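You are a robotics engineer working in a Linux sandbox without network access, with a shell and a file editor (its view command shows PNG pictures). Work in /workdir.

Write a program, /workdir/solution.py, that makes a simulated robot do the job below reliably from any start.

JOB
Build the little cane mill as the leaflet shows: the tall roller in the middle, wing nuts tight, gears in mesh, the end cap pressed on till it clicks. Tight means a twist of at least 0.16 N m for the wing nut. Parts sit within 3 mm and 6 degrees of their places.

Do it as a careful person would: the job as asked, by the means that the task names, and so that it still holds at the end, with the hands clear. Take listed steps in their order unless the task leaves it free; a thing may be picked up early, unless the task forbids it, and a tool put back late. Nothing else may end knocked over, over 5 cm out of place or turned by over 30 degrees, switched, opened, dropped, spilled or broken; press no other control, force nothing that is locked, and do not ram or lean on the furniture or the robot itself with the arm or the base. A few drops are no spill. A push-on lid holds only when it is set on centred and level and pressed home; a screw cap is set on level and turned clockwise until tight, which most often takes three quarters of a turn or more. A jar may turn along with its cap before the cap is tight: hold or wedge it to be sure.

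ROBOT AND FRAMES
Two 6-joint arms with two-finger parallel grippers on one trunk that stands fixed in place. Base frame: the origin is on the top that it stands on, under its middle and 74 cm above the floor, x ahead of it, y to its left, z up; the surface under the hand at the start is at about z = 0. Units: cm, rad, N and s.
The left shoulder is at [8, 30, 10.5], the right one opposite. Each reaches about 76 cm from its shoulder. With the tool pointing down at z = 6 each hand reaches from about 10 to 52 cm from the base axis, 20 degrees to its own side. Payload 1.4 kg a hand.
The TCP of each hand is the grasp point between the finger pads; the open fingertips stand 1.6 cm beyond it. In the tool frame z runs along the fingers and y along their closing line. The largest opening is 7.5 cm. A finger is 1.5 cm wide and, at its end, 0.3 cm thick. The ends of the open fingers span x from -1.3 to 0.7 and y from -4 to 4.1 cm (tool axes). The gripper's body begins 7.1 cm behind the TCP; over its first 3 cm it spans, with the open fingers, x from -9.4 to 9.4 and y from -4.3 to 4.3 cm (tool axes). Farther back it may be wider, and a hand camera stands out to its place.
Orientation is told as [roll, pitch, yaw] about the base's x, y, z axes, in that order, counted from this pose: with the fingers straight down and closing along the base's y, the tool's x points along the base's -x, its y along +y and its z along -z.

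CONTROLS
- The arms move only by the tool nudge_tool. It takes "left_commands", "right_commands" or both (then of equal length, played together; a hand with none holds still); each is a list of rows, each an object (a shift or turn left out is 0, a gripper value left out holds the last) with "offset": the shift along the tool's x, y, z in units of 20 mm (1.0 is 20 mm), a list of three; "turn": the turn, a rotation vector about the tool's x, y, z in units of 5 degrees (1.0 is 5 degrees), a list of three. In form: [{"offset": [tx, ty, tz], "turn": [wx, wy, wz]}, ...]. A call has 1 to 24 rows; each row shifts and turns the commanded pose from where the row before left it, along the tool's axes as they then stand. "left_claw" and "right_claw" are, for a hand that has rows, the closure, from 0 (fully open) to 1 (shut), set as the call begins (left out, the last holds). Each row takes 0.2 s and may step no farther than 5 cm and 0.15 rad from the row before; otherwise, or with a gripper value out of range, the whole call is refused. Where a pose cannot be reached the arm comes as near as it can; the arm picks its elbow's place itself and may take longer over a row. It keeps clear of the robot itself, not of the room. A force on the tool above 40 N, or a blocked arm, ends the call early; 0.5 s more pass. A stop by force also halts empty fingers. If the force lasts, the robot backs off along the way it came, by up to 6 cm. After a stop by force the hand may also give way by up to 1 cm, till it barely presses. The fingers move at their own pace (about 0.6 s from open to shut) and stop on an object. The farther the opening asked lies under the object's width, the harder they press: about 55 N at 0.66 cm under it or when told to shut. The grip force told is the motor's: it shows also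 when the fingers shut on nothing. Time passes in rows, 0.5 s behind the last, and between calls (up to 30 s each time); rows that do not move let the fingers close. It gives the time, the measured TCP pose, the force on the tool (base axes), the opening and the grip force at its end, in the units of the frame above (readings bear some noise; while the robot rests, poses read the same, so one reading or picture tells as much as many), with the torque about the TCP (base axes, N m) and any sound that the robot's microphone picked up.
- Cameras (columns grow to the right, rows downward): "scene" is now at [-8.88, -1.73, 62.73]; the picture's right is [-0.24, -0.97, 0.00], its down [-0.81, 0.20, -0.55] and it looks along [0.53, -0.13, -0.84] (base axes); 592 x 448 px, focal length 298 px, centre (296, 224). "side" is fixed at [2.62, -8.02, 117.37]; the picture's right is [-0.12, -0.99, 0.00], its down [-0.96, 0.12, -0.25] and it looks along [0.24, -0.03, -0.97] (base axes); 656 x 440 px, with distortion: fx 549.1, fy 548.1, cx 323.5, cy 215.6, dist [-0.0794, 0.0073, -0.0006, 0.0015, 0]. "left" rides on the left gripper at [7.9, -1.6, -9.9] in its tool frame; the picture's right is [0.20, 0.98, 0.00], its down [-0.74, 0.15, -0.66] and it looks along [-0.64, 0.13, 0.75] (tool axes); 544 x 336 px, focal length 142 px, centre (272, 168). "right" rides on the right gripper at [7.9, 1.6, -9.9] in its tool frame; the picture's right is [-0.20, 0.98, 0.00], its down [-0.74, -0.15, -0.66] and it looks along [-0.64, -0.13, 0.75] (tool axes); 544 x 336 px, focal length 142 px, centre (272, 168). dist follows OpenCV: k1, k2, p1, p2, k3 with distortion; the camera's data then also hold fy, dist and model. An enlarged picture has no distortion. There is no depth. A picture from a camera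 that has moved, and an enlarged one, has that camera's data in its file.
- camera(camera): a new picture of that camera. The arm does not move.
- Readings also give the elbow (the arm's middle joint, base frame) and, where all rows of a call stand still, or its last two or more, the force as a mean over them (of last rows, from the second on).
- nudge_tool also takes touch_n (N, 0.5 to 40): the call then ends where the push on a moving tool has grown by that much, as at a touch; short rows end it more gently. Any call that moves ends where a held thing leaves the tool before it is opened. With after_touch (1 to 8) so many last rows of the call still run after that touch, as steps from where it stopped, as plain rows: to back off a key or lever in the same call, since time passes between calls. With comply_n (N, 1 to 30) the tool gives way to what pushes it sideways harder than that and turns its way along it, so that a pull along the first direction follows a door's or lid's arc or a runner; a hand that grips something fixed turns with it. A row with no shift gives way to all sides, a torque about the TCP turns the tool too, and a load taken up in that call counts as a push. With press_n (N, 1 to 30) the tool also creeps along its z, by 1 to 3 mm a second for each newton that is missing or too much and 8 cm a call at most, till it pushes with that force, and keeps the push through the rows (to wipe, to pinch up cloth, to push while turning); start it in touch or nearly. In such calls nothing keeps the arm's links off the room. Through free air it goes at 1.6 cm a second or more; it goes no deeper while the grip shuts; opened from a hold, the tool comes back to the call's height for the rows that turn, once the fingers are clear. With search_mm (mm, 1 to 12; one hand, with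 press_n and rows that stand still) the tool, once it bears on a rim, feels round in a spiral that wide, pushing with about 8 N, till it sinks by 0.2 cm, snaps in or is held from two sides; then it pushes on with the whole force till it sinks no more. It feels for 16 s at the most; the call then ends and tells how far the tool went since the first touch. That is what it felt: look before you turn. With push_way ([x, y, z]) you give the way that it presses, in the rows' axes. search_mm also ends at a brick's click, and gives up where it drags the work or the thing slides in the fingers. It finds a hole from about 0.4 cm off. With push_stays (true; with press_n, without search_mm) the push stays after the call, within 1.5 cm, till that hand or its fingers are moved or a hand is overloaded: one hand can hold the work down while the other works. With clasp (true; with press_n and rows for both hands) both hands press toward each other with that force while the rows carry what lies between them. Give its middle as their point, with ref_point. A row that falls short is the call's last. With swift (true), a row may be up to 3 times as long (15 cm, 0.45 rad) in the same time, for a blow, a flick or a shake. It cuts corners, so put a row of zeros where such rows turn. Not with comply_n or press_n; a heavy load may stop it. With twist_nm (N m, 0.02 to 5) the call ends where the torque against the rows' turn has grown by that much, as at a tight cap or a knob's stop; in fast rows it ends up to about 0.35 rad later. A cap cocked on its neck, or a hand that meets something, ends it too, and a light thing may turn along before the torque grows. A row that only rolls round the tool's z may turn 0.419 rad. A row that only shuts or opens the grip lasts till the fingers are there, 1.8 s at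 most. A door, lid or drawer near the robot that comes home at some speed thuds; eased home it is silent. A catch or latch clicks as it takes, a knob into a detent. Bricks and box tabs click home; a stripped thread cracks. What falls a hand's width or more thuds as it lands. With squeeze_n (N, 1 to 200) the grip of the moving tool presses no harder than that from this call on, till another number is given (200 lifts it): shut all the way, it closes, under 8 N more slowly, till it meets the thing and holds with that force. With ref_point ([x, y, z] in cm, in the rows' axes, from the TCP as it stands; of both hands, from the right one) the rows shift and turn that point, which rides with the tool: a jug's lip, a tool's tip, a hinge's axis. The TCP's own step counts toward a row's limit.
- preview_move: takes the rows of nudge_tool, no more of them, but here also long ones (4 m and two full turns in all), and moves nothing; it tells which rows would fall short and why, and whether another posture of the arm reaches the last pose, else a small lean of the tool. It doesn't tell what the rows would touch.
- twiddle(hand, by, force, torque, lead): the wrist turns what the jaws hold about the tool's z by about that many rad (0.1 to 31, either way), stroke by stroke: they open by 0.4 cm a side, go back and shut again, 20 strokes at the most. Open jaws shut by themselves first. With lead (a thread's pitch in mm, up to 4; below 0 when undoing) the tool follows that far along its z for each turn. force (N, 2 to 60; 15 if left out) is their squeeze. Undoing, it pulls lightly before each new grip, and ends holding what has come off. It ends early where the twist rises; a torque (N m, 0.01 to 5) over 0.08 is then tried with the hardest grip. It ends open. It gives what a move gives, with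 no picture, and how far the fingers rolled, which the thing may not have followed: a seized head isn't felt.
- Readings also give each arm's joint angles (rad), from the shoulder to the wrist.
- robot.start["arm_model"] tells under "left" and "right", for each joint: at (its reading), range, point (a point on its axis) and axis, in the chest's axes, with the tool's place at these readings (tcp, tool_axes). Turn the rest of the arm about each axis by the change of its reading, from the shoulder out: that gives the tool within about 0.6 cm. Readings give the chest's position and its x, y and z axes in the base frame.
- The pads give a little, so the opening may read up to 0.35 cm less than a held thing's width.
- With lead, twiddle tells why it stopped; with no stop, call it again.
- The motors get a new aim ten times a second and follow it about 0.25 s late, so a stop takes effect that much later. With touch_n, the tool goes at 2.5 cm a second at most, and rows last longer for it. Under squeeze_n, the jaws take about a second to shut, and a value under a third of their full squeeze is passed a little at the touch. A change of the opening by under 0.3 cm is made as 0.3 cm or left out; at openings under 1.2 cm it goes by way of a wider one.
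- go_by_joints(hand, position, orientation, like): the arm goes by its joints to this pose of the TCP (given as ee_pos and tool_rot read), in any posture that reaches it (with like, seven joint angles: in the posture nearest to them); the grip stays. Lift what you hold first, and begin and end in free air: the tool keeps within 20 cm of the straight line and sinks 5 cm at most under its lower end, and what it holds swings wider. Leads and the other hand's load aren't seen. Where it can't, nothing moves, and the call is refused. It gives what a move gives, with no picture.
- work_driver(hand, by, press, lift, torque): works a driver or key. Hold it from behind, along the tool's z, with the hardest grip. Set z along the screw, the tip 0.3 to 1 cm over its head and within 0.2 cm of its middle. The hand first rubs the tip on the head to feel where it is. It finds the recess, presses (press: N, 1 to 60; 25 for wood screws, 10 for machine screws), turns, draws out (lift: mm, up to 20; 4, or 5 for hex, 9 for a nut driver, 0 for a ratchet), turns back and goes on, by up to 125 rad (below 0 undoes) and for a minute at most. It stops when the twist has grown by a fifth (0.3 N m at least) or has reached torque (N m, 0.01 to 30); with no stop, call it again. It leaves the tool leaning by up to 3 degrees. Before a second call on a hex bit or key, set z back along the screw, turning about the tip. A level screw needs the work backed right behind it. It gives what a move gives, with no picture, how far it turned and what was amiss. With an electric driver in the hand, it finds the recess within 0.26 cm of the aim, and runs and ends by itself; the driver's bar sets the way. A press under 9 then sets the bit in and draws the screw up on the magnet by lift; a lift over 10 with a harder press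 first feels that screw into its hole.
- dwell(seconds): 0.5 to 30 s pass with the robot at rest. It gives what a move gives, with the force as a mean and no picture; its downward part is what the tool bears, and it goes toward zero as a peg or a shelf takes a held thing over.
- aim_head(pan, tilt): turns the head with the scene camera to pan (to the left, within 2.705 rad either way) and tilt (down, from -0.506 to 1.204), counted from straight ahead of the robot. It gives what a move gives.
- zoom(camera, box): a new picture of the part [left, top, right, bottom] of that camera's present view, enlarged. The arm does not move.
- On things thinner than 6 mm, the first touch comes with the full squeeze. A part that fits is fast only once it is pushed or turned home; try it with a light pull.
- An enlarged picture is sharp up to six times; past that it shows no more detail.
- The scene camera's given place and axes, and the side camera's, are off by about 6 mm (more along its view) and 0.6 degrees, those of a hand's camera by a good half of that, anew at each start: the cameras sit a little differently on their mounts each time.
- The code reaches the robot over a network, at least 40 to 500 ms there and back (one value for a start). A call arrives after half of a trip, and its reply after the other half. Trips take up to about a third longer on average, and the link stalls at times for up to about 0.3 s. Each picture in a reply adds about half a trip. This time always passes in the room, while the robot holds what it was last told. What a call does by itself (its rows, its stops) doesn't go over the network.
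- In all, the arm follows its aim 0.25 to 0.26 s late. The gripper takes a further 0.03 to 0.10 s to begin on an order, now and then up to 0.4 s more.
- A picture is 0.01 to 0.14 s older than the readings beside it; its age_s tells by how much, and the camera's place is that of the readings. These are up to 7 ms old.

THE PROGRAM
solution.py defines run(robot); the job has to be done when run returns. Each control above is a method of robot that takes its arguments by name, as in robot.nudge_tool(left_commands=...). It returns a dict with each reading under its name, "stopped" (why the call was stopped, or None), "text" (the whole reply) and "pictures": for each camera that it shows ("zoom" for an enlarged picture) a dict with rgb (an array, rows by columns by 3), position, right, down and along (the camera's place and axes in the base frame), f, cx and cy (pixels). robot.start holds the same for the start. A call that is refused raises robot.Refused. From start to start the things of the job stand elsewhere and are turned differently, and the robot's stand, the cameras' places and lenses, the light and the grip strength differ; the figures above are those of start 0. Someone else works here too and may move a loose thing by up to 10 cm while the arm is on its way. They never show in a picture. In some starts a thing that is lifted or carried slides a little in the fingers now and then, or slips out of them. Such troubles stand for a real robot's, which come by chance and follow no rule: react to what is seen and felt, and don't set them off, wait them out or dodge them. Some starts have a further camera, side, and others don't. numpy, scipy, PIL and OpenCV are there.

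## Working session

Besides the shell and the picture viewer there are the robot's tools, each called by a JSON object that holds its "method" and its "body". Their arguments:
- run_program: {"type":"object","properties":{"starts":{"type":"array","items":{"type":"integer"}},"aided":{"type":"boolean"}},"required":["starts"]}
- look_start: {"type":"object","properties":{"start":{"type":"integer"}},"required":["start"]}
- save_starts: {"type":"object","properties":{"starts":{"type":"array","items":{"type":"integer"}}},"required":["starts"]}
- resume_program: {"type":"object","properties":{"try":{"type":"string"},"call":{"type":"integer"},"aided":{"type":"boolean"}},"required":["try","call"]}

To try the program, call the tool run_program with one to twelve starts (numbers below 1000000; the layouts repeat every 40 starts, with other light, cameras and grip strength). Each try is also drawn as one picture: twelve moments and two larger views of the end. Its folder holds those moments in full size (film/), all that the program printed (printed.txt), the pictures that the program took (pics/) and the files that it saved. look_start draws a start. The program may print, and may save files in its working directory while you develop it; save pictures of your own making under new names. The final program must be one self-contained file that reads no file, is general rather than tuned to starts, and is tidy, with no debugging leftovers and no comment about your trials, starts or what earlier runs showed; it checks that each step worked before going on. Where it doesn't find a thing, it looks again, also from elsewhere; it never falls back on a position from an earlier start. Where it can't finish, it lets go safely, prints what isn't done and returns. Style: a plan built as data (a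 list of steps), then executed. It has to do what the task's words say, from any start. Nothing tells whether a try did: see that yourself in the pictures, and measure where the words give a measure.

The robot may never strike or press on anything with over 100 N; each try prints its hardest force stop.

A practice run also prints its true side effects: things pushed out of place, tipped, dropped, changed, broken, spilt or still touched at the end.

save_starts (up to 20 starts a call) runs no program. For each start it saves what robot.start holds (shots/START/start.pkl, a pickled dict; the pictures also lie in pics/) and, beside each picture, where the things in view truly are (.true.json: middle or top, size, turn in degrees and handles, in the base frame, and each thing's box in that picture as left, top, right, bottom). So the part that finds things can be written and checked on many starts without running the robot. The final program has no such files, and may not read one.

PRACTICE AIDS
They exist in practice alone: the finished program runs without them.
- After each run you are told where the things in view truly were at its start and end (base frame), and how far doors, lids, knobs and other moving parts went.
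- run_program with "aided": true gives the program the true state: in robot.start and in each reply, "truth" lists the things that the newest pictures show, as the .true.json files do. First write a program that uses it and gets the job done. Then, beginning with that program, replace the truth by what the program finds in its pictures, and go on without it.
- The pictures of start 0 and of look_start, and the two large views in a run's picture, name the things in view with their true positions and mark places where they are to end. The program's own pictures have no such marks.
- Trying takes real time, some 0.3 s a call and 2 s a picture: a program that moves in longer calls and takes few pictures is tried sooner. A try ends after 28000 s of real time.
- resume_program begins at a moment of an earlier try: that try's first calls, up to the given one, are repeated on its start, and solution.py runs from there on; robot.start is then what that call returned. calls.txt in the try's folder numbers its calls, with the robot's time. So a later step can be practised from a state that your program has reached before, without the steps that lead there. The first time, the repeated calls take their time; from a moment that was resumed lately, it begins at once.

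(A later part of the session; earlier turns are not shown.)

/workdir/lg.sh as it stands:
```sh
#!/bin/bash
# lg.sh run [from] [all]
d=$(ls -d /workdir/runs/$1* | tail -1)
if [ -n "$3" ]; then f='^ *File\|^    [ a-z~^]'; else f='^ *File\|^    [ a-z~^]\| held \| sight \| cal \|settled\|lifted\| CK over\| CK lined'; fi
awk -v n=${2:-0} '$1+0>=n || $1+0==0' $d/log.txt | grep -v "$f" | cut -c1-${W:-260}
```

```bash
cd /workdir && export OMP_NUM_THREADS=1 OPENBLAS_NUM_THREADS=1; ls runs/051_start215/ck | tail -8; ./lg.sh 051_start215 740 | head -60; ./lg.sh 051_start211 1560 | head -50
```

```text
0655.pkl
0713.pkl
0765.pkl
0769.pkl
0881.pkl
1004.pkl
1123.pkl
1244.pkl
 748 1761    [-16.74  -2.28  -0.54] wing nut score 0.41 worth 12.9 [-16.6   -3.4   -0.59] 90
 748 1794 route start the left wing nut right 22.1 [-16.6   -3.4   -0.59] tilt 90 w 4.05 lean 0 [ 0.37 -1.3   1.6 ]
 758 1821 at grip None [0.05 0.02 0.35] open 5.84/5.80 [1.8, 1.3, 1.0]
 759 1823 gripped 3.96 of 4.05 54.4 [-1.7, -0.6, 4.6]
 765 1840 CK step start the left wing nut
 769 1848    down 0 [ 0.1  -0.04  1.76] [-0.05 -0.17 -0.26] [-0.7, -0.7, 1.5] 
 769 1848 TROUBLE the wing nut slipped out of the fingers 
 769 1848 CK step start the left wing nut
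 773 1853 mill 0.70 [257, 304] [-0.02  0.01 -0.  ] -0.06
 775 1855    still crank 0.54 [300, 300] [-0.01  0.01 -0.  ]
 777 1856    still end cap 0.63 [131, 260] [-0.    0.   -0.01]
 779 1857    still gear 0.55 [180, 300] [ 0.04 -0.08 -0.04]
 781 1859    still gear 0.54 [178, 300] [-0.01 -0.01  0.  ]
 783 1860    still gear 0.60 [186, 300] [-0.02  0.02  0.02]
 797 1872    [  6.8 -28.7   1.2] wing nut score 0.30 worth -3.3 [  6.72 -28.72   2.52] 21
 799 1877    [-5.8 19.9  1.2] wing nut score 0.09 worth -5.2 [-6.08 19.8   1.31] 52
 801 1882    [-6.1 27.7  1.2] wing nut score 0.11 worth -3.9 [-6.   26.98  1.52] 123
 817 1901    [  6.8 -28.7   1.2] wing nut score 0.27 worth -4.3 [  6.71 -28.71   2.54] 21
 819 1906    [-6.1 19.9  1.2] wing nut score 0.10 worth -4.5 [-6.14 19.06  1.62] 121
 821 1911    [-6.1 27.7  1.2] wing nut score 0.11 worth -3.8 [-5.9  27.03  1.31] 124
 835 1935    [-6.1 27.7  1.2] wing nut score 0.10 worth -6.3 [-5.98 27.02  1.49] 124
 838 1943    [-6.1 19.9  1.2] wing nut score 0.09 worth -8.7 [-7.55 18.87  0.74] 120
 846 1963    [-6.1 20.5  1.2] wing nut score 0.11 worth -6.8 [-6.09 19.83  0.47] 91
 849 1972    [-6.1 28.3  1.2] wing nut score 0.09 worth -7.9 [-6.19 27.73  1.46] 49
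 857 1988    [  6.5 -29.    1.2] wing nut score 0.47 worth 6.0 [  6.44 -29.19   0.9 ] 174
 860 1994    [ 21.2 -32.6   0. ] wing nut score 0.27 worth -0.1 [ 21.88 -32.32   2.07] 120
 866 2008    [ 21.8 -32.    0. ] wing nut score 0.20 worth -3.6 [ 21.93 -32.15  -0.2 ] 41
 873 2026    [-5.2 20.2  1.2] wing nut score 0.10 worth -7.9 [-6.08 19.88  1.14] 22
 876 2034    [-5.2 27.7  1.2] wing nut score 0.09 worth -8.6 [-5.71 26.92  1.35] 123
 881 2044    [-5.2 28.3  1.2] wing nut score 0.09 worth -7.9 [-5.93 27.    1.41] 123
 881 2044 CK step start the left wing nut
 881 2082 TROUBLE no wing nut is within reach 
 881 2082 CK step start the left wing nut
 884 2106 mill 0.70 [257, 304] [-0.02  0.01 -0.  ] -0.06
 886 2107    still crank 0.54 [300, 300] [-0.01  0.01  0.  ]
 888 2108    still end cap 0.62 [131, 260] [ 0.    0.   -0.01]
 890 2110    still gear 0.55 [180, 300] [ 0.04 -0.08 -0.04]
 892 2111    still gear 0.54 [178, 300] [-0.01 -0.01  0.  ]
 894 2112    still gear 0.60 [186, 300] [-0.02  0.02  0.02]
 896 2114    still wing nut 0.18 [185, 300] [ 0.04 -0.01  0.  ]
 910 2126    [  6.8 -28.7   1.2] wing nut score 0.27 worth -4.1 [  6.71 -28.71   2.53] 20
 912 2131    [-6.1 19.9  1.2] wing nut score 0.12 worth -3.7 [-5.7  19.    1.38] 117
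 914 2136    [-6.1 27.7  1.2] wing nut score 0.11 worth -4.0 [-5.99 26.99  1.47] 124
 930 2156    [  6.8 -28.7   1.2] wing nut score 0.27 worth -4.1 [  6.71 -28.72   2.53] 21
 932 2161    [-5.8 27.7  1.2] wing nut score 0.11 worth -3.8 [-5.99 26.99  1.46] 125
 934 2166    [-6.1 19.9  1.2] wing nut score 0.10 worth -5.7 [-6.49 19.33  0.73] 121
 941 2181    [  6.5 -29.3   1.2] wing nut score 0.38 worth -2.0 [  6.89 -28.92   2.25] 21
 944 2188    [  2.  -38.6   1.2] wing nut score 0.17 worth 0.0 [  2.63 -37.37   0.87] 91
 947 2196    [ 21.2 -32.9   0. ] wing nut score 0.23 worth -4.4 [ 22.89 -32.72  -0.43] 44
 958 2219    [-5.8 27.7  1.2] wing nut score 0.11 worth -6.4 [-6.31 28.44  0.85] 124
 961 2228    [-6.1 19.9  1.2] wing nut score 0.13 worth -5.7 [-5.74 18.97  1.15] 127
 968 2246    [-6.1 20.5  1.2] wing nut score 0.10 worth -6.9 [-6.14 19.88  0.56] 90
 971 2254    [-6.1 28.3  1.2] wing nut score 0.08 worth -7.9 [-5.79 27.03  1.26] 123
 979 2272    [  6.5 -29.    1.2] wing nut score 0.47 worth 5.8 [  6.37 -29.13   0.96] 174
 982 2280    [ 21.2 -32.9   0. ] wing nut score 0.21 worth -1.1 [ 21.86 -32.37   2.1 ] 117
 988 2293    [ 21.8 -32.    0. ] wing nut score 0.20 worth -4.6 [ 22.   -32.2   -0.28] 41
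 996 2310    [-5.2 20.2  1.2] wing nut score 0.09 worth -8.1 [-6.07 19.88  1.13] 24
 999 2318    [-5.2 28.   1.2] wing nut score 0.08 worth -9.1 [-5.88 26.86  1.51] 126
1004 2327    [-5.2 28.   1.2] wing nut score 0.09 worth -8.0 [-5.16 27.47  2.18] 115
1004 2327 CK step start the left wing nut
1560 3797 gripped 1.51 of 1.50 53.7 [-0.5, -0.5, -0.9]
1569 3821    down 0 [ 0.03 -0.02  2.01] [ 0.    0.13 -0.15] [-2.4, 0.3, 0.0] 
1570 3823    down 0 [-0.13  0.01  0.91] [-0.25  0.06 -0.53] [0.9, -0.5, 0.4] 
1571 3832    down 0 [-0.07  0.02  0.22] [-0.28 -0.11 -0.39] [1.0, -0.6, 11.5] 
1572 3846    down 0 [-0.07  0.02  0.22] [-0.28 -0.11 -0.39] [1.9, -1.5, 12.4] 
1573 3857    down 3 [-0.06  0.07  0.24] [-0.2  -0.09 -0.28] [-3.7, -0.8, 5.7] 
1575 3878 opened [ 0.06 -0.01 -0.08] [-0.34 -0.06  0.52]
1576 3880 route put on the crank right 2.5 [  2.  -24.    3.5] tilt 0 w 1.50 lean 20 [1.7  0.   2.05]
1586 3892 at grip None [-0.01  0.03  0.  ] open 3.21/3.30 [-0.9, -0.5, 0.8]
1587 3897 gripped 1.50 of 1.50 52.7 [0.5, 0.5, -0.6]
1592 3911 CK step put on the crank
1595 3919    down 0 [-0.12 -0.1   1.95] [-0.41 -0.05  0.28] [-0.4, 0.4, 1.3] 
1595 3919 TROUBLE the crank slipped out of the fingers 
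1595 3919 CK step put on the crank
1600 3929 mill 0.68 [246, 245] [-0.01  0.04 -0.  ] -0.05
1602 3930    still end cap 0.63 [260, 259] [ 0.    0.01 -0.  ]
1616 3939    [ -1.3 -15.5   1.2] crank score 0.18 worth -2.0 [  1.93 -14.26   4.06] 2
1632 3951    [ -1.  -15.5   1.2] crank score 0.15 worth -4.5 [  3.26 -14.56   3.2 ] 1
1645 3969    [ -1.  -15.5   1.2] crank score 0.19 worth -1.8 [  2.   -13.29   5.34] 4
1659 3992    [  8.  -13.1   1.2] crank score 0.07 worth -9.4 [ 9.46 -8.63  4.4 ] 0
1664 3999    [  0.2 -14.9   1.2] crank score 0.22 worth 1.5 [  2.59 -14.01   4.05] 1
1673 4011    [  8.3 -12.8   1.2] crank score 0.14 worth -6.1 [  4.11 -13.32   4.8 ] 2
1677 4018 CK step put on the crank
1680 4022 turn king roller ['-33:0.19', '-18:0.22', '-1:0.41', '-0:0.41', '1:0.41', '18:0.22'] -> -1.9 [242, 279]
1680 4022 CK step put on the crank
1682 4023 mill 0.67 [246, 245] [-0.01  0.04 -0.  ] -0.06
1684 4024    still end cap 0.63 [260, 259] [ 0.    0.01 -0.01]
1698 4032    [ -1.3 -15.5   1.2] crank score 0.21 worth -0.7 [  2.27 -14.05   4.1 ] 1
1714 4045    [ -1.3 -15.5   1.2] crank score 0.22 worth 0.0 [  2.57 -13.92   4.12] 2
1726 4066    [ -1.  -15.5   1.2] crank score 0.21 worth -4.4 [  1.4  -13.05   6.02] 2
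1738 4092    [  8.  -13.1   1.2] crank score 0.07 worth -9.5 [ 9.42 -8.67  4.29] 1
1743 4100    [  0.2 -15.2   1.2] crank score 0.22 worth 0.9 [  2.43 -14.07   3.95] 1
1752 4117    [  8.  -12.8   1.2] crank score 0.13 worth -7.3 [ 10.16 -13.82   3.76] 1
1756 4124 CK step put on the crank
1759 4128 turn king roller ['-37:0.20', '-14:0.23', '-0:0.41', '1:0.41', '1:0.41', '19:0.21'] -> -2.0 [242, 279]
1759 4129 CK step put on the crank
1761 4130 mill 0.67 [246, 245] [-0.01  0.04 -0.  ] -0.06
1763 4131    still end cap 0.63 [260, 259] [ 0.    0.01 -0.01]
1777 4140    [ -1.3 -15.5   1.2] crank score 0.21 worth -0.4 [  2.56 -13.92   4.07] 2
1793 4153    [ -1.3 -15.5   1.2] crank score 0.22 worth -0.2 [  2.57 -13.9    4.1 ] 2
1805 4175    [ -1.3 -15.5   1.2] crank score 0.21 worth -1.6 [  1.62 -13.07   5.87] 3
1819 4202    [  8.  -13.1   1.2] crank score 0.07 worth -9.7 [ 9.14 -9.29  4.21] 0
1824 4209    [  0.2 -14.9   1.2] crank score 0.21 worth 0.2 [  2.63 -14.09   4.08] 2
1833 4224    [  8.  -12.8   1.2] crank score 0.10 worth -8.2 [  3.87 -14.04   3.55] 1
1837 4232 CK step put on the crank
1840 4237 turn king roller ['-28:0.19', '-17:0.23', '-0:0.41', '1:0.41', '1:0.41', '16:0.22'] -> -2.0 [242, 279]
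1840 4237 CK step put on the crank
1842 4239 mill 0.67 [246, 245] [-0.    0.05 -0.  ] -0.06
1844 4240    still end cap 0.63 [260, 260] [ 0.    0.01 -0.01]
1858 4249    [ -1.3 -15.5   1.2] crank score 0.20 worth -5.5 [  3.07 -14.68   2.86] 1
```

```bash
cd /workdir && grep -l "left the tool" runs/*/moves.txt | while read f; do d=$(dirname $f); grep "left the tool" $f | while read n rest; do echo "$d $n $(echo $rest | cut -c1-150) :: $(awk -v n=$n '$1+0<=n && /route/' $d/log.txt | tail -1 | cut -c1-110)"; done; done | sed 's/runs\///' | cut -c1-330; ls runs | wc -l; ls runs | awk -F_ '$1>=40' | tr '\n' ' '
```

```text
031_start20 620 nudge_tool {'right_commands': 2} | stopped in row 2 (right hand): the held thing left the tool; the commanded pose is now the measured one :: 
031_start20 658 nudge_tool {'right_commands': 2} | stopped in row 2 (right hand): the held thing left the tool; the commanded pose is now the measured one :: 
042_start126 754 nudge_tool {'left_commands': 3} | stopped in row 2 (left hand): the held thing left the tool; the commanded pose is now the measured one ::  725 2568 route start the left wing nut left 7.6 [ 2.31 39.93  0.83] tilt 89 w 4.0 lean 39 [0.29 1.02 2.38]
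042_start133 348 nudge_tool {'right_commands': 22, 'right_claw': 0.6133333333333333} | stopped in row 22 (right hand): the held thing left the tool; the commanded pose ::  347  854 route put in the right roller right 5.9 [12.97 43.62  5.81] tilt 0 w 1.1 lean 60 [ 0.    0.37 10.36]
044_start166 894 nudge_tool {'left_commands': 12} | stopped in row 11 (left hand): the held thing left the tool; the commanded pose is now the measured one ::  860 2699 route start the left wing nut left 12.5 [ 0.42 37.58  0.77] tilt 90 w 4.05 lean 11 [0.37 1.29 1.74]
044_start171 304 nudge_tool {'left_commands': 7} | stopped in row 6 (left hand): the held thing left the tool; the commanded pose is now the measured one ::  294  840 route put in the left bush left 7.4 [ 2.64 32.98  1.12] tilt 71 w 2.80 lean 31 [0.   0.63 2.28]
044_start175 122 nudge_tool {'right_commands': 24} | stopped in row 5 (right hand): the held thing left the tool; the commanded pose is now the measured one ::  105  413 route put in the middle bush right 2.4 [-13.68  24.29  -0.15] tilt 1 w 2.80 lean 11 [ 0.   -0.19  3.
044_start175 220 nudge_tool {'left_commands': 7} | stopped in row 7 (left hand): the held thing left the tool; the commanded pose is now the measured one ::  203  575 route put in the middle bush left 2.7 [-5.12 31.97  1.14] tilt 0 w 2.80 lean 20 [0.   0.5  3.15]
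044_start175 1039 nudge_tool {'right_commands': 2} | stopped in row 2 (right hand): the held thing left the tool; the commanded pose is now the measured one :: 1011 2641 route start the left wing nut right 13.1 [-14.89  -9.76  -0.44] tilt 90 w 4.05 lean 15 [ 0.36 -1.24 
051_start211 528 nudge_tool {'left_commands': 7} | stopped in row 7 (left hand): the held thing left the tool; the commanded pose is now the measured one ::  511  934 route put in the right bush left 3.3 [ 8.13 37.29  1.11] tilt 0 w 2.80 lean 20 [ 0.   -0.42  3.18]
051_start211 649 nudge_tool {'left_commands': 19} | heard: thud / stopped in row 18 (left hand): the held thing left the tool; the commanded pose is now the measured o ::  634 1116 route put in the left bush left 16.1 [-17.85  19.06  -0.19] tilt 180 w 1.80 lean 40 [ 0.   -0.9  -0.
051_start211 1592 nudge_tool {'right_commands': 18} | heard: thud / stopped in row 9 (right hand): the held thing left the tool; the commanded pose is now the measured  :: 1576 3880 route put on the crank right 2.5 [  2.  -24.    3.5] tilt 0 w 1.50 lean 20 [1.7  0.   2.05]
051_start215 203 nudge_tool {'left_commands': 7} | stopped in row 6 (left hand): the held thing left the tool; the commanded pose is now the measured one ::  189  452 route put in the left bush left 2.8 [13.72 44.99 -0.06] tilt 1 w 2.80 lean 20 [0.   0.5  3.15]
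051_start215 765 nudge_tool {'right_commands': 13} | heard: thud / stopped in row 4 (right hand): the held thing left the tool; the commanded pose is now the measured  ::  748 1794 route start the left wing nut right 22.1 [-16.6   -3.4   -0.59] tilt 90 w 4.05 lean 0 [ 0.37 -1.3   
051_start235 989 nudge_tool {'right_commands': 24} | stopped in row 4 (right hand): the held thing left the tool; the commanded pose is now the measured one ::  973 2791 route mesh the left gear right 1.6 [ 14.06 -45.9    0.74] tilt 15 w 2.35 lean 10 [-0.24  0.42  2.99]
89
040_start20 041_start106 041_start110 041_start117 041_start80 041_start81 041_start82 041_start83 041_start89 042_start124 042_start125 042_start126 042_start131 042_start133 042_start135 042_start138 042_start158 043_start20 044_start166 044_start171 044_start173 044_start175 044_start178 044_start183 044_start194 044_start195 045_start194 046_start194 047_start194 048_start194 049_start194 050_start194 051_start206 051_start211 051_start213 051_start215 051_start218 051_start224 051_start234 051_start235 
```

```bash
cd /workdir && cat src/b_shape.py src/c_fit.py
```

```text
# ---------------------------------------------------------------- shapes: solids and their edges

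GREY, COLOURED, OUTLINE = 0, 1, 2
CHANNEL_WEIGHTS = np.array([[1.0, 1.0, 1.0], [0.45, 1.6, 1.6], [0.1, 1.8, 0.6]], np.float32)


def polygon(r, n, first=0.0):
    a = first + np.arange(n) * 2 * math.pi / n
    return np.column_stack([r * np.cos(a), r * np.sin(a)])


class Shape:
    """A union of cylinders and convex blocks, with the edges that a picture shows of it."""

    def __init__(self, step=0.12, paint=GREY):
        self.step, self.paint = step, paint
        self.samples, self.sides, self.rods, self.blocks, self.hulls = [], [], [], [], []

    def _add(self, pts, dirs, paint=None, mouth=(0, 0, 0, 0)):
        tail = np.tile([*mouth, self.paint if paint is None else paint], (len(pts), 1))
        self.samples.append(np.hstack([pts, np.broadcast_to(dirs, pts.shape), tail]))

    def line(self, a, b, paint=None):
        a, b = np.asarray(a, float), np.asarray(b, float)
        n = max(1, round(np.linalg.norm(b - a) / self.step))
        self._add(a + np.outer((np.arange(n) + 0.5) / n, b - a), unit(b - a), paint)

    def loop(self, pts, paint=None):
        for a, b in zip(pts, np.roll(pts, -1, 0)):
            self.line(a, b, paint)

    def circle(self, r, z, at=(0, 0), mouth=None, step=None):
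        """A round edge; with mouth = (radius, z) it lies in a recess and shows only through that."""
        n = max(16, round(2 * math.pi * r / (step or self.step)))
        a = (np.arange(n) + 0.5) * 2 * math.pi / n
        c, s = np.cos(a), np.sin(a)
        pts = np.column_stack([at[0] + r * c, at[1] + r * s, np.full(n, z)])
        self._add(pts, np.column_stack([-s, c, 0 * a]), None, (*at, mouth[1], mouth[0]) if mouth else (0, 0, 0, 0))

    def rod(self, a, b, r, solid=True, sides=True, paint=None):
        a, b = np.asarray(a, float), np.asarray(b, float)
        u, length = unit(b - a), np.linalg.norm(b - a)
        if solid:
            self.rods.append([*a, *u, length, r])
            ring = polygon(r, 16) @ rot(swing(Z, u))[:, :2].T
            self.hulls.append(np.vstack([a + ring, b + ring]))
        if sides:
            n = max(1, round(length / self.step))
            for s in (np.arange(n) + 0.5) / n:
                self.sides.append([*(a + s * (b - a)), *u, r, self.paint if paint is None else paint])

    def drum(self, r, z0, z1, at=(0, 0), rims=(True, True), sides=True, step=None):
        self.rod((*at, z0), (*at, z1), r, sides=sides)
        for z, drawn in zip((z0, z1), rims):
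            if drawn:
                self.circle(r, z, at, step=step)

    def block(self, bottom, top, edges=True):
        """A convex solid between two faces whose corners match."""
        bottom, top = np.asarray(bottom, float), np.asarray(top, float)
        corners = np.vstack([bottom, top])
        planes = np.unique(np.round(spatial.ConvexHull(corners).equations, 4), axis=0)
        self.blocks.append(planes)
        self.hulls.append(corners)
        if edges:
            self.loop(bottom)
            self.loop(top)
            for a, b in zip(bottom, top):
                self.line(a, b)

    def prism(self, outline, z0, z1, edges=True):
        self.block([(*p, z0) for p in outline], [(*p, z1) for p in outline], edges)

    def box(self, x0, x1, y0, y1, z0, z1, edges=True):
        self.prism([(x0, y0), (x1, y0), (x1, y1), (x0, y1)], z0, z1, edges)

    def finish(self):
        self.samples = np.vstack(self.samples) if self.samples else np.zeros((0, 11))
        self.sides, self.rods = np.reshape(self.sides, (-1, 8)), np.reshape(self.rods, (-1, 8))
        most = max([len(b) for b in self.blocks], default=1)
        self.blocks = np.reshape([np.resize(b, (most, 4)) for b in self.blocks], (-1, most, 4))
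        ends = np.vstack(self.hulls + [self.samples[:, :3]])
        self.centre, self.half = (ends.min(0) + ends.max(0)) / 2, (ends.max(0) - ends.min(0)) / 2
        self.radius = np.linalg.norm(self.half)
        return self

    def crossed(self, start, way, grow=-0.03, ahead=1.0):
        """Which of the rays start + t * way, 0 < t < ahead, pass through the solid."""
        hit = np.zeros(len(start), bool)
        if len(self.rods):
            a, u, length, r = self.rods[:, :3], self.rods[:, 3:6], self.rods[:, 6], self.rods[:, 7] + grow
            oz, dz = start @ u.T - (a * u).sum(1), way @ u.T
            dz = np.where(abs(dz) < 1e-9, 1e-9, dz)
            A = np.maximum((way * way).sum(1)[:, None] - dz * dz, 1e-9)
            B = (start * way).sum(1)[:, None] - way @ a.T - oz * dz
            C = (start * start).sum(1)[:, None] - 2 * start @ a.T + (a * a).sum(1) - oz * oz - r * r
            root = np.sqrt(np.maximum(B * B - A * C, 0))
            t0, t1 = (-grow - oz) / dz, (length + grow - oz) / dz
            enter = np.maximum(np.maximum((-B - root) / A, np.minimum(t0, t1)), 0)
            leave = np.minimum(np.minimum((-B + root) / A, np.maximum(t0, t1)), ahead)
            hit |= (enter < leave).any(1)
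        if len(self.blocks):
            normals = self.blocks[..., :3].reshape(-1, 3)
            size = (len(start),) + self.blocks.shape[:2]
            out = (start @ normals.T).reshape(size) + self.blocks[..., 3] - grow
            rate = (way @ normals.T).reshape(size)
            rate = np.where(abs(rate) < 1e-9, 1e-9, rate)
            t = -out / rate
            enter = np.where(rate < 0, t, 0).max(2)
            leave = np.where(rate > 0, t, ahead).min(2)
            hit |= (np.maximum(enter, 0) < np.minimum(leave, ahead)).any(1)
        return hit

    def distance(self, pts):
        """How far points lie from the solid (for blocks, at least how far); negative inside."""
        best = np.full(len(pts), np.inf)
        if len(self.rods):
            a, u, length, r = self.rods[:, :3], self.rods[:, 3:6], self.rods[:, 6], self.rods[:, 7]
            z = pts @ u.T - (a * u).sum(1)
            square = (pts * pts).sum(1)[:, None] - 2 * pts @ a.T + (a * a).sum(1) - z * z
            side, end = np.sqrt(np.maximum(square, 0)) - r, np.maximum(-z, z - length)
            d = np.hypot(np.maximum(side, 0), np.maximum(end, 0)) + np.minimum(np.maximum(side, end), 0)
            best = d.min(1)
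        if len(self.blocks):
            out = (pts @ self.blocks[..., :3].reshape(-1, 3).T).reshape((len(pts),) + self.blocks.shape[:2])
            best = np.minimum(best, (out + self.blocks[..., 3]).max(2).min(1))
        return best

    def edges_from(self, eye, thin=1):
        """Points, directions and paints of the edges that an eye (in the shape's frame) sees."""
        S, rods = self.samples[::thin], self.sides[::thin]
        pts, dirs, paints = S[:, :3], S[:, 3:6], S[:, 10]
        start, seen = pts.copy(), np.ones(len(S), bool)
        deep = S[:, 9] > 0
        if deep.any():
            way = eye - pts[deep]
            t = (S[deep, 8] - pts[deep, 2]) / np.where(abs(way[:, 2]) < 1e-6, 1e-6, way[:, 2])
            start[deep] += t[:, None] * way
            seen[deep] = (t > 0) & (np.linalg.norm(start[deep, :2] - S[deep, 6:8], axis=1) < S[deep, 9])
        if len(rods):
            u, r = rods[:, 3:6], rods[:, 6:7]
            e = eye - rods[:, :3]
            e -= (e * u).sum(1)[:, None] * u
            far = np.maximum(np.linalg.norm(e, axis=1)[:, None], 1e-6)
            k = np.minimum(r / far, 1)
            near, aside = rods[:, :3] + r * k * e / far, r * np.sqrt(1 - k * k) * cross(u, e / far)
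            limbs = np.vstack([near + aside, near - aside])
            pts, start = np.vstack([pts, limbs]), np.vstack([start, limbs])
            dirs, paints = np.vstack([dirs, u, u]), np.hstack([paints, rods[:, 7], rods[:, 7]])
            seen = np.hstack([seen, k[:, 0] < 1, k[:, 0] < 1])
        seen &= ~self.crossed(start, eye - start)
        rim = seen & (paints == OUTLINE)
        seen[rim] = ~self.crossed(pts[rim], pts[rim] - eye)
        return pts[seen], dirs[seen], paints[seen].astype(int)


# ---------------------------------------------------------------- fitting shapes to pictures


class View:
    """A picture with the pose C of its camera, and what may hide things in it: (shape, pose) pairs."""

    def __init__(self, picture, C, camera="", covers=(), grey=None):
        self.rgb = np.ascontiguousarray(picture["rgb"][..., :3])
        self.f, self.centre = picture["f"], np.array([picture["cx"], picture["cy"]]) - 0.5
        self.C, self.camera, self.covers = C, camera, list(covers)
        self.size = np.array(self.rgb.shape[1::-1])
        self.grey, self._levels = grey, {}

    def level(self, blur):
        """Brightness and two colour differences, smoothed."""
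        if blur not in self._levels:
            mix = np.array([[0.33, 0.4, 0.27], [0.6, -0.6, 0.0], [0.25, 0.35, -0.6]], np.float32)
            self._levels[blur] = cv2.GaussianBlur(self.rgb.astype(np.float32) @ mix.T, (0, 0), blur)
        return self._levels[blur]

    def pixels(self, seen):
        """Pixels of points given in the camera's frame."""
        return self.f * seen[..., :2] / np.maximum(seen[..., 2:], 0.5) + self.centre

    def project(self, pts):
        return self.pixels(apply(inv(self.C), pts))

    def scale(self, point):
        """Pixels to the cm at a point."""
        return self.f / max(apply(inv(self.C), point)[2], 1.0)

    def inside(self, uv, margin=3):
        return ((uv > margin) & (uv < self.size - 1 - margin)).all(-1)


def camera_pose(picture):
    R = np.column_stack([picture["right"], picture["down"], picture["along"]])
    left, _, right = np.linalg.svd(R)
    return pose(picture["position"], left @ right)


def covered(pts, eye, covers, grow=0.05):
    """Which world points the (shape, pose) pairs hide from the eye."""
    hidden = np.zeros(len(pts), bool)
    if not len(pts):
        return hidden
    way = eye - pts
    square = (way * way).sum(1)
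    for shape, T in covers:
        off = apply(T, shape.centre) - pts
        t = np.clip((off * way).sum(1) / square, 0, 1)
        near = ~hidden & (np.linalg.norm(off - t[:, None] * way, axis=1) < shape.radius + 0.3)
        if near.any():
            lift = pts[near] + way[near] * (0.25 / np.sqrt(square[near]))[:, None]
            hidden[near] = shape.crossed(apply(inv(T), lift), way[near] @ T[:3, :3], grow)
    return hidden


class Unknown:
    """A pose to be found: a first guess, and how far it may shift (cm) and turn (degrees)."""

    def __init__(self, T, shift, turn, axes=None, about=None):
        self.guess, self.T, self.x = T, T, np.zeros(6)
        axes = np.eye(3) if axes is None else axes
        self.about = T[:3, 3] if about is None else np.asarray(about, float)
        self.spread = np.zeros((6, 6))
        self.spread[:3, :3] = axes * shift
        self.spread[3:, 3:] = axes * np.multiply(turn, DEG)

    def at(self, x):
        d = self.spread @ x
        return shifted(turned(self.guess, d[3:], self.about), d[:3])


class Sighting:
    """A shape in a view. Its pose and the camera's are chains of fixed and unknown poses."""

    def __init__(self, view, shape, links, camera=None, covers=(), most=450, weight=1.0, pitch=2.5):
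        self.view, self.shape, self.links = view, shape, links
        self.camera = camera or [view.C]
        self.covers, self.most, self.weight, self.pitch, self.length = list(covers), most, weight, pitch, 0.0

    @staticmethod
    def _product(links):
        T = np.eye(4)
        for link in links:
            T = T @ (link.T if isinstance(link, Unknown) else link)
        return T

    def relative(self):
        return inv(self._product(self.camera)) @ self._product(self.links)

    def trace(self, hide=True):
        """The visible edge points in the camera's frame, their pixels, normals and paints."""
        view, C, T = self.view, self._product(self.camera), self._product(self.links)
        M = inv(C) @ T
        eye = inv(M)[:3, 3]
        spacing = self.shape.step * view.f / max(np.linalg.norm(eye - self.shape.centre), 5)
        thin = max(1, int(self.pitch / spacing))
        pts, dirs, paints = self.shape.edges_from(eye, thin)
        seen, dirs = apply(M, pts), dirs @ M[:3, :3].T
        uv = view.pixels(seen)
        along = dirs[:, :2] - seen[:, :2] * dirs[:, 2:] / np.maximum(seen[:, 2:], 0.5)
        length = np.linalg.norm(along, axis=1)
        keep = np.flatnonzero((seen[:, 2] > 2) & view.inside(uv) & (length > 0.2))
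        if hide:
            keep = keep[~covered(apply(T, pts[keep]), C[:3, 3], self.covers)]
            keep = keep[~covered(apply(view.C, seen[keep]), view.C[:3, 3], view.covers, 0.15)]
        self.length = length[keep].clip(0, 1).sum() * thin * self.shape.step
        if len(keep) > self.most:
            keep = keep[np.linspace(0, len(keep) - 1, self.most).astype(int)]
        along = along[keep] / length[keep, None]
        return seen[keep], uv[keep], np.column_stack([-along[:, 1], along[:, 0]]), paints[keep]


PROFILE = 14


def edge_profiles(view, uv, normals, paints, pitch):
    """How strong an edge of the right direction is at each step along the normals, from 0 to 1."""
    image = view.level(0.7 if pitch < 1.3 else 1.2 if pitch < 2.6 else 2.4)
    steps = np.arange(-PROFILE - 1, PROFILE + 2) * pitch
    along = np.column_stack([normals[:, 1], -normals[:, 0]]) * max(1.6, pitch)
    at = uv[:, None, None] + along[:, None, None] * np.array([-1, 0, 1])[:, None, None]
    at = (at + normals[:, None, None] * steps[:, None]).reshape(len(uv), -1, 2).astype(np.float32)
    strip = cv2.remap(image, at, None, cv2.INTER_LINEAR, borderMode=cv2.BORDER_REPLICATE)
    strip = strip.reshape(len(uv), 3, -1, 3)
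    light = strip[:, 1, 1:-1, 0]
    strip = strip * CHANNEL_WEIGHTS[paints][:, None, None]
    across = np.linalg.norm((strip[:, :, 2:] - strip[:, :, :-2]).mean(1), axis=-1) / (2 * min(pitch, 1.5))
    askew = np.linalg.norm(strip[:, 2, 1:-1] - strip[:, 0, 1:-1], axis=-1) / (2 * max(1.6, pitch))
    clutter = ndimage.uniform_filter1d(askew, 7, axis=1)
    clean = np.maximum(across - 0.7 * askew, 0)
    return across, clean / (clean + 1.5 + 0.02 * light + 1.5 * clutter)


def edge_peaks(across, strength):
    """Sub-step places of the edges along each profile, and their strengths (0 where there is none)."""
    low, mid, high = across[:, :-2], across[:, 1:-1], across[:, 2:]
    peak = (mid >= low) & (mid > high)
    bend = np.where(peak, low - 2 * mid + high, -1) - 1e-6
    places = np.arange(-PROFILE + 1, PROFILE) + np.where(peak, 0.5 * (low - high) / bend, 0)
    nearby = ndimage.maximum_filter1d(mid, 9, axis=1) + 1e-6
    return places, np.where(peak, strength[:, 1:-1] ** 2 * np.sqrt(mid / nearby), 0)


class Fit:
    """Moves the unknown poses till the shapes' edges lie on those of the pictures."""

    def __init__(self, sightings, unknowns):
        self.sightings, self.unknowns = sightings, unknowns
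        self.x = np.concatenate([unknown.x for unknown in unknowns])
        self.cov = np.eye(len(self.x))
        self.rng = np.random.default_rng(0)
        self.support, self.counts = [0.0] * len(sightings), [0] * len(sightings)

    def _set(self, x):
        for i, unknown in enumerate(self.unknowns):
            unknown.x = x[6 * i:6 * i + 6]
            unknown.T = unknown.at(unknown.x)

    def _twists(self):
        """For each sighting, how its shape moves in the camera's frame with each parameter."""
        now = [inv(s.relative()) for s in self.sightings]
        twists = np.zeros((len(now), 6, len(self.x)))
        for k in range(len(self.x)):
            self._set(self.x + 1e-4 * (np.arange(len(self.x)) == k))
            for i, s in enumerate(self.sightings):
                D = s.relative() @ now[i]
                twists[i, :, k] = D[0, 3], D[1, 3], D[2, 3], D[2, 1], D[0, 2], D[1, 0]
        self._set(self.x)
        return twists * 1e4

    def _measure(self, spread):
        """Edge profiles of all sightings, wide enough for that covariance, and their Jacobians."""
        rows = []
        for i, (s, twist) in enumerate(zip(self.sightings, self._twists())):
            seen, uv, normals, paints = s.trace()
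            self.counts[i] = len(uv)
            if not len(uv):
                continue
            push = np.column_stack([normals, -(normals * seen[:, :2]).sum(1) / seen[:, 2]]) * s.view.f / seen[:, 2:]
            J = np.hstack([push, cross(seen, push)]) @ twist
            reach = 2.5 * np.sqrt(((J @ spread) * J).sum(1).mean())
            pitch = float(np.clip(reach / PROFILE, 0.8, 8))
            places, power = edge_peaks(*edge_profiles(s.view, uv, normals, paints, pitch))
            rows.append((J / pitch, places, power, np.full(len(uv), s.weight), np.full(len(uv), i)))
        return [np.concatenate(column) for column in zip(*rows)] if rows else None

    def _search(self, J, places, power, weight, spread):
        """The best step among random ones, drawn ever closer round the best so far."""
        few = slice(None, None, max(1, len(J) // 500))
        field = np.pad(ndimage.gaussian_filter1d(power[few], 0.9, axis=1) * 2.25, ((0, 0), (1, 1)))
        field = (np.minimum(field, 0.6) * weight[few, None]).astype(np.float32)
        Jf, base = J[few].astype(np.float32), np.arange(len(field))[:, None] * field.shape[1]
        root = np.linalg.cholesky(spread + 1e-9 * np.eye(len(spread)))

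        def merit(steps):
            index = np.clip(Jf @ steps.T.astype(np.float32) + PROFILE + 0.5, 0, field.shape[1] - 1).astype(np.int32)
            return field.ravel()[base + index].sum(0) - 0.002 * len(field) * ((self.x + steps) ** 2).sum(1)

        pool = np.vstack([0 * self.x, self.rng.standard_normal((1500, len(self.x))) @ root.T])
        for scale, kept in ((0.5, 40), (0.3, 20), (0.2, 12), (0.1, 6)):
            best = pool[np.argsort(-merit(pool))[:kept]]
            noise = self.rng.standard_normal((kept * (700 // kept), len(self.x))) @ root.T
            pool = np.vstack([best, np.repeat(best, 700 // kept, 0) + scale * noise])
        return pool[np.argmax(merit(pool))]

    def _settle(self, J, places, power, weight, step, widths):
        for width in widths:
            pull = power * np.exp(-0.5 * ((places - (J @ step)[:, None]) / width) ** 2)
            target = places[np.arange(len(J)), pull.argmax(1)]
            w = weight * pull.max(1) / (pull.max(1) + 0.15) / (2.5 * width) ** 2
            H = J.T @ (J * w[:, None]) + np.eye(len(step))
            step = np.linalg.solve(H, J.T @ (w * target) - self.x)
        self.cov = np.linalg.inv(H)
        return step

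    def run(self, scales=(1.0, 0.35, 0.0)):
        """One round for each scale of the search (in units of the first guess's spread; 0: none)."""
        for scale in scales:
            spread = scale ** 2 * np.eye(len(self.x))
            measured = self._measure(spread)
            if measured is None:
                break
            J, places, power, weight, owner = measured
            step = self._search(J, places, power, weight, spread) if scale else 0 * self.x
            step = self._settle(J, places, power, weight, step, (1.6, 1.2, 1.2, 0.9, 0.9, 0.9))
            self.x = self.x + step
            self._set(self.x)
            hits = (np.sqrt(power) * np.exp(-0.5 * ((places - (J @ step)[:, None]) / 1.2) ** 2)).max(1)
            self.support = [hits[owner == i].mean() if n else 0.0 for i, n in enumerate(self.counts)]
        return self

    def best_of(self, starts, scales, enough=1.0):
        """Run from each of some starts, till one turns out well enough, and keep the best."""
        self.best = (-np.inf,)
        for self.x in starts:
            self._set(self.x)
            merit = self.run(scales).score - 0.002 * (self.x ** 2).sum()
            if merit > self.best[0]:
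                self.best = (merit, self.x, self.cov, self.support, list(self.counts))
            if merit > enough:
                break
        _, self.x, self.cov, self.support, self.counts = self.best
        self._set(self.x)
        return self

    def hunt(self, scales, tries, enough=1.0):
        """Run from ever new starts, round the first guess and round the best fit so far."""
        def starts(first):
            for attempt in range(tries):
                jump = self.rng.standard_normal(len(first)) * scales[0]
                yield first + 0.8 * jump * bool(attempt) if attempt % 2 == 0 else self.best[1] + 0.4 * jump

        return self.best_of(starts(self.x), scales, enough)

    def score_of(self, sightings):
        """The share of their edges that the pictures bear out."""
        counts = [count * (s in sightings) for s, count in zip(self.sightings, self.counts)]
        return float(np.dot(self.support, counts) / max(sum(counts), 1))

    @property
    def score(self):
        return self.score_of(self.sightings)

    def doubt(self, unknown):
        """The covariance of an unknown's shift and turn."""
        i = 6 * self.unknowns.index(unknown)
        return unknown.spread @ self.cov[i:i + 6, i:i + 6] @ unknown.spread.T
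```

```bash
cd /workdir && for d in runs/04[1-4]_* runs/051_*; do awk -v d=$(basename $d) '/ route /{r=$0} / gripped /{g=$0; if (r ~ /wing nut/) {split(r,a,"route"); print d, $1, substr(a[2],1,95), $4,$5,$6}} /TROUBLE/{ if (r ~ /wing nut/ && $0 !~ /in sight|within reach/) print "      ", $0}' $d/log.txt; done | cut -c1-170
```

```text
041_start81 575  start the right wing nut right 2.2 [-14.8  -27.79  -0.22] tilt 1 w 0.3 lean 21 [1.11 0.   2.49 0.31 of 0.35
041_start81 677  start the left wing nut left 2.2 [-12.    -5.79   0.98] tilt 0 w 0.3 lean 25 [1.03 0.   2.45] 0.27 of 0.35
041_start83 523  start the right wing nut right 2.1 [-11.97  -4.81   0.96] tilt 0 w 4.2 lean 20 [0.   0.46 2.13 4.08 of 4.15
041_start83 625  start the left wing nut right 2.5 [-14.27 -39.07   0.04] tilt 9 w 1.8 lean 28 [-0.5   0.    1. 1.67 of 1.80
041_start89 514  start the right wing nut right 2.2 [-10.79 -31.01   0.99] tilt 3 w 0.3 lean 21 [1.11 0.   2.49 0.29 of 0.35
041_start89 612  start the left wing nut right 3.2 [-14.43 -12.41  -0.09] tilt 3 w 0.3 lean 28 [0.99 0.   2.7 ] 0.29 of 0.35
        625 1616 TROUBLE the wing nut is no longer where it was 
042_start124 668  start the right wing nut right 2.2 [-15.47   5.79  -0.33] tilt 1 w 0.3 lean 20 [1.11 0.   2.49 0.26 of 0.35
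042_start124 758  start the left wing nut right 4.4 [ -3.52 -25.54   0.96] tilt 1 w 0.3 lean 30 [0.89 0.   2.65] 0.26 of 0.35
042_start125 573  start the right wing nut right 2.3 [-10.57 -28.72   0.93] tilt 1 w 0.3 lean 20 [1.11 0.   2.49 0.27 of 0.35
042_start125 671  start the left wing nut left 16.1 [-15.42  -0.42  -0.54] tilt 126 w 4.2 lean 1 [0.   1.08 0.74 4.07 of 4.15
042_start125 699  start the left wing nut left 7.7 [ 4.41 39.93  0.88] tilt 89 w 4.0 lean 39 [0.29 1.02 2.38] 3.99 of 4.05
042_start126 590  start the right wing nut right 7.8 [-13.68   0.53   0.24] tilt 48 w 0.3 lean 28 [ 1.86 -0.     0.29 of 0.35
042_start126 611  start the right wing nut right 2.0 [-18.    22.    -0.15] tilt 0 w 4.2 lean 20 [0.   0.46 2.13 4.07 of 4.15
042_start126 703  start the left wing nut right 14.4 [-15.33 -40.72  -0.46] tilt 126 w 4.2 lean 1 [0.   1.08 0.7 4.07 of 4.15
042_start126 734  start the left wing nut left 7.6 [ 2.31 39.93  0.83] tilt 89 w 4.0 lean 39 [0.29 1.02 2.38] 3.96 of 4.05
        754 2658 TROUBLE the wing nut slipped out of the fingers 
042_start131 813  start the right wing nut right 2.0 [-10.21 -39.48   0.99] tilt 1 w 4.2 lean 21 [0.   0.46 2.13 4.09 of 4.15
042_start131 908  start the left wing nut right 9.0 [-14.44 -17.12  -0.2 ] tilt 4 w 4.2 lean 4 [0.   0.04 2.9 ] 0.00 of 4.15
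        910 2811 TROUBLE the grip on the wing nut missed 
042_start133 1254  start the right wing nut right 9.3 [-15.53 -23.25  -0.4 ] tilt 90 w 4.0 lean 30 [0.33 1.15 2.1 3.95 of 4.05
042_start133 1423  start the left wing nut right 2.1 [ -8.77 -34.56   0.79] tilt 1 w 0.3 lean 20 [1.11 0.   2.49] 0.32 of 0.35
042_start135 608  start the right wing nut right 2.1 [ -7.74 -45.33  -0.09] tilt 1 w 0.3 lean 20 [1.11 0.   2.49 0.27 of 0.35
042_start158 587  start the right wing nut right 2.1 [ -7.54 -32.85   1.06] tilt 1 w 4.2 lean 21 [0.   0.46 2.13 4.08 of 4.15
        678 1998 TROUBLE the wing nut is no longer where it was 
042_start158 716  start the left wing nut right 2.0 [ -6.47 -31.15   1.04] tilt 2 w 4.2 lean 22 [0.   0.46 2.13] 4.08 of 4.15
044_start166 657  start the right wing nut right 7.7 [-13.66   0.52   0.21] tilt 47 w 0.35 lean 27 [ 1.86 -0.    0.29 of 0.35
044_start166 683  start the right wing nut right 2.0 [-18.    22.    -0.15] tilt 0 w 4.15 lean 20 [0.   0.46 2.1 4.08 of 4.15
        793 2444 TROUBLE the wing nut is no longer where it was 
044_start166 833  start the left wing nut right 14.8 [-16.47 -43.35  -0.52] tilt 126 w 4.15 lean 1 [0.   1.08 0. 4.06 of 4.15
044_start166 871  start the left wing nut left 12.5 [ 0.42 37.58  0.77] tilt 90 w 4.05 lean 11 [0.37 1.29 1.74] 4.00 of 4.05
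        907 2841 TROUBLE the wing nut is no longer in its place 
044_start175 820  start the right wing nut right 2.1 [ -7.73 -45.36  -0.14] tilt 2 w 0.35 lean 20 [1.11 0.   2.4 0.29 of 0.35
        929 2386 TROUBLE the right hand came too near its own arm 
        953 2470 TROUBLE the right hand came too near its own arm 
        982 2566 TROUBLE the wing nut is no longer where it was 
044_start175 1022  start the left wing nut right 13.1 [-14.89  -9.76  -0.44] tilt 90 w 4.05 lean 15 [ 0.36 -1.24  3.98 of 4.05
044_start175 1062  start the left wing nut left 2.4 [-7.02 21.46  1.01] tilt 1 w 4.15 lean 24 [0.   0.51 2.08] 4.09 of 4.15
        747 1801 TROUBLE the right hand came too near its own arm 
044_start178 775  start the right wing nut right 2.1 [-11.41 -39.78   1.  ] tilt 2 w 4.15 lean 17 [0.   0.41 2.1 4.08 of 4.15
044_start178 871  start the left wing nut right 8.0 [-14.62 -20.99  -0.18] tilt 3 w 1.80 lean 3 [-0.04  0.    2. 1.66 of 1.80
044_start178 899  start the left wing nut left 1.9 [-18.    -6.    -0.15] tilt 0 w 4.15 lean 20 [0.   0.46 2.13] 4.08 of 4.15
044_start183 690  start the right wing nut right 2.1 [ -6.58 -41.31   0.98] tilt 1 w 0.35 lean 20 [1.11 0.   2.4 0.28 of 0.35
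044_start183 792  start the left wing nut right 3.4 [-14.47 -19.12  -0.28] tilt 1 w 0.35 lean 21 [1.1  0.   2.75 0.28 of 0.35
044_start194 693  start the right wing nut left 8.3 [-14.38 -13.51  -0.27] tilt 2 w 0.35 lean 29 [0.89 0.   2.65 0.27 of 0.35
044_start194 721  start the right wing nut right 2.1 [-18.    -2.    -0.15] tilt 0 w 4.15 lean 20 [0.   0.46 2.1 4.09 of 4.15
        827 2507 TROUBLE the wing nut is no longer where it was 
        867 2601 TROUBLE the wing nut is no longer where it was 
        908 2703 TROUBLE the wing nut is no longer where it was 
        948 2797 TROUBLE the wing nut is no longer where it was 
051_start206 664  start the right wing nut right 7.7 [-13.67   0.52   0.19] tilt 47 w 0.35 lean 27 [ 1.86 -0.    0.28 of 0.35
051_start206 688  start the right wing nut right 2.0 [-18.    22.    -0.15] tilt 0 w 4.15 lean 20 [0.   0.46 2.1 4.09 of 4.15
        798 2542 TROUBLE the wing nut is no longer where it was 
051_start206 836  start the left wing nut right 11.7 [-13.33 -44.63   0.51] tilt 84 w 4.05 lean 4 [-0.3   1.06   3.98 of 4.05
051_start211 1132  start the right wing nut right 2.1 [-10.18 -39.51   0.98] tilt 1 w 4.15 lean 21 [0.   0.46 2.1 4.09 of 4.15
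051_start211 1234  start the left wing nut right 12.0 [-14.41 -17.13  -0.19] tilt 4 w 4.05 lean 8 [ 0.05 -0.18  2 3.99 of 4.05
051_start211 1264  start the left wing nut left 2.1 [-18.    20.    -0.15] tilt 0 w 4.15 lean 20 [0.   0.46 2.13] 4.10 of 4.15
051_start213 608  start the right wing nut right 2.0 [ -8.84 -34.16   1.06] tilt 1 w 4.15 lean 20 [0.   0.46 2.1 4.08 of 4.15
051_start213 710  start the left wing nut right 12.3 [-15.53 -23.2   -0.37] tilt 95 w 4.05 lean 15 [0.37 1.29 1. 3.95 of 4.05
051_start213 738  start the left wing nut right 1.9 [-8.   30.    1.05] tilt 0 w 4.15 lean 20 [0.   0.46 2.13] 1.56 of 4.15
        740 2229 TROUBLE the grip on the wing nut missed 
051_start213 783  start the left wing nut right 2.1 [-8.06 29.38  0.93] tilt 0 w 4.15 lean 20 [0.   0.46 2.13] 4.08 of 4.15
051_start215 624  start the right wing nut right 2.1 [ -7.72 -45.34  -0.13] tilt 2 w 0.35 lean 21 [1.11 0.   2.4 0.30 of 0.35
051_start215 759  start the left wing nut right 22.1 [-16.6   -3.4   -0.59] tilt 90 w 4.05 lean 0 [ 0.37 -1.3    3.96 of 4.05
        765 1840 TROUBLE the right arm fell short of its way (stopped in row 4 (right hand): the held thing left the tool; the commanded pose is now the measured one) 
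        769 1848 TROUBLE the wing nut slipped out of the fingers 
051_start218 705  start the right wing nut right 2.1 [-11.43 -39.76   1.04] tilt 1 w 0.35 lean 20 [1.11 0.   2.4 0.30 of 0.35
051_start218 806  start the left wing nut right 8.0 [-14.64 -20.97  -0.12] tilt 2 w 1.80 lean 2 [-0.04  0.    2. 1.67 of 1.80
051_start218 837  start the left wing nut left 1.9 [-18.    -6.    -0.15] tilt 0 w 4.15 lean 20 [0.   0.46 2.13] 4.10 of 4.15
051_start224 643  start the right wing nut right 2.1 [ -8.3  -35.16   0.93] tilt 0 w 4.15 lean 15 [0.   0.41 2.1 4.09 of 4.15
051_start224 746  start the left wing nut right 6.7 [-14.3  -23.3   -0.31] tilt 1 w 0.35 lean 31 [ 2.25 -0.    2 0.27 of 0.35
051_start234 621  start the right wing nut right 22.6 [-15.52 -35.02  -0.36] tilt 94 w 4.05 lean 12 [ 0.36 -1.26 1.54 of 4.05
        623 1478 TROUBLE the grip on the wing nut missed 
051_start234 665  start the right wing nut right 8.1 [-14.01 -35.59   0.08] tilt 17 w 0.35 lean 6 [ 1.77 -0.     0.29 of 0.35
051_start234 692  start the right wing nut right 2.0 [  2.   -34.     1.05] tilt 0 w 4.15 lean 20 [0.   0.46 2.1 4.09 of 4.15
051_start234 805  start the left wing nut left 4.2 [-13.7  -15.37  -0.16] tilt 1 w 0.35 lean 36 [0.79 0.   2.58] 0.29 of 0.35
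051_start235 614  start the right wing nut right 2.3 [ -8.53 -31.29   1.02] tilt 2 w 0.35 lean 20 [1.11 0.   2.4 0.30 of 0.35
051_start235 718  start the left wing nut left 5.1 [-12.05 -22.57   1.04] tilt 1 w 0.35 lean 39 [ 2.4  -0.    2. 0.30 of 0.35
```

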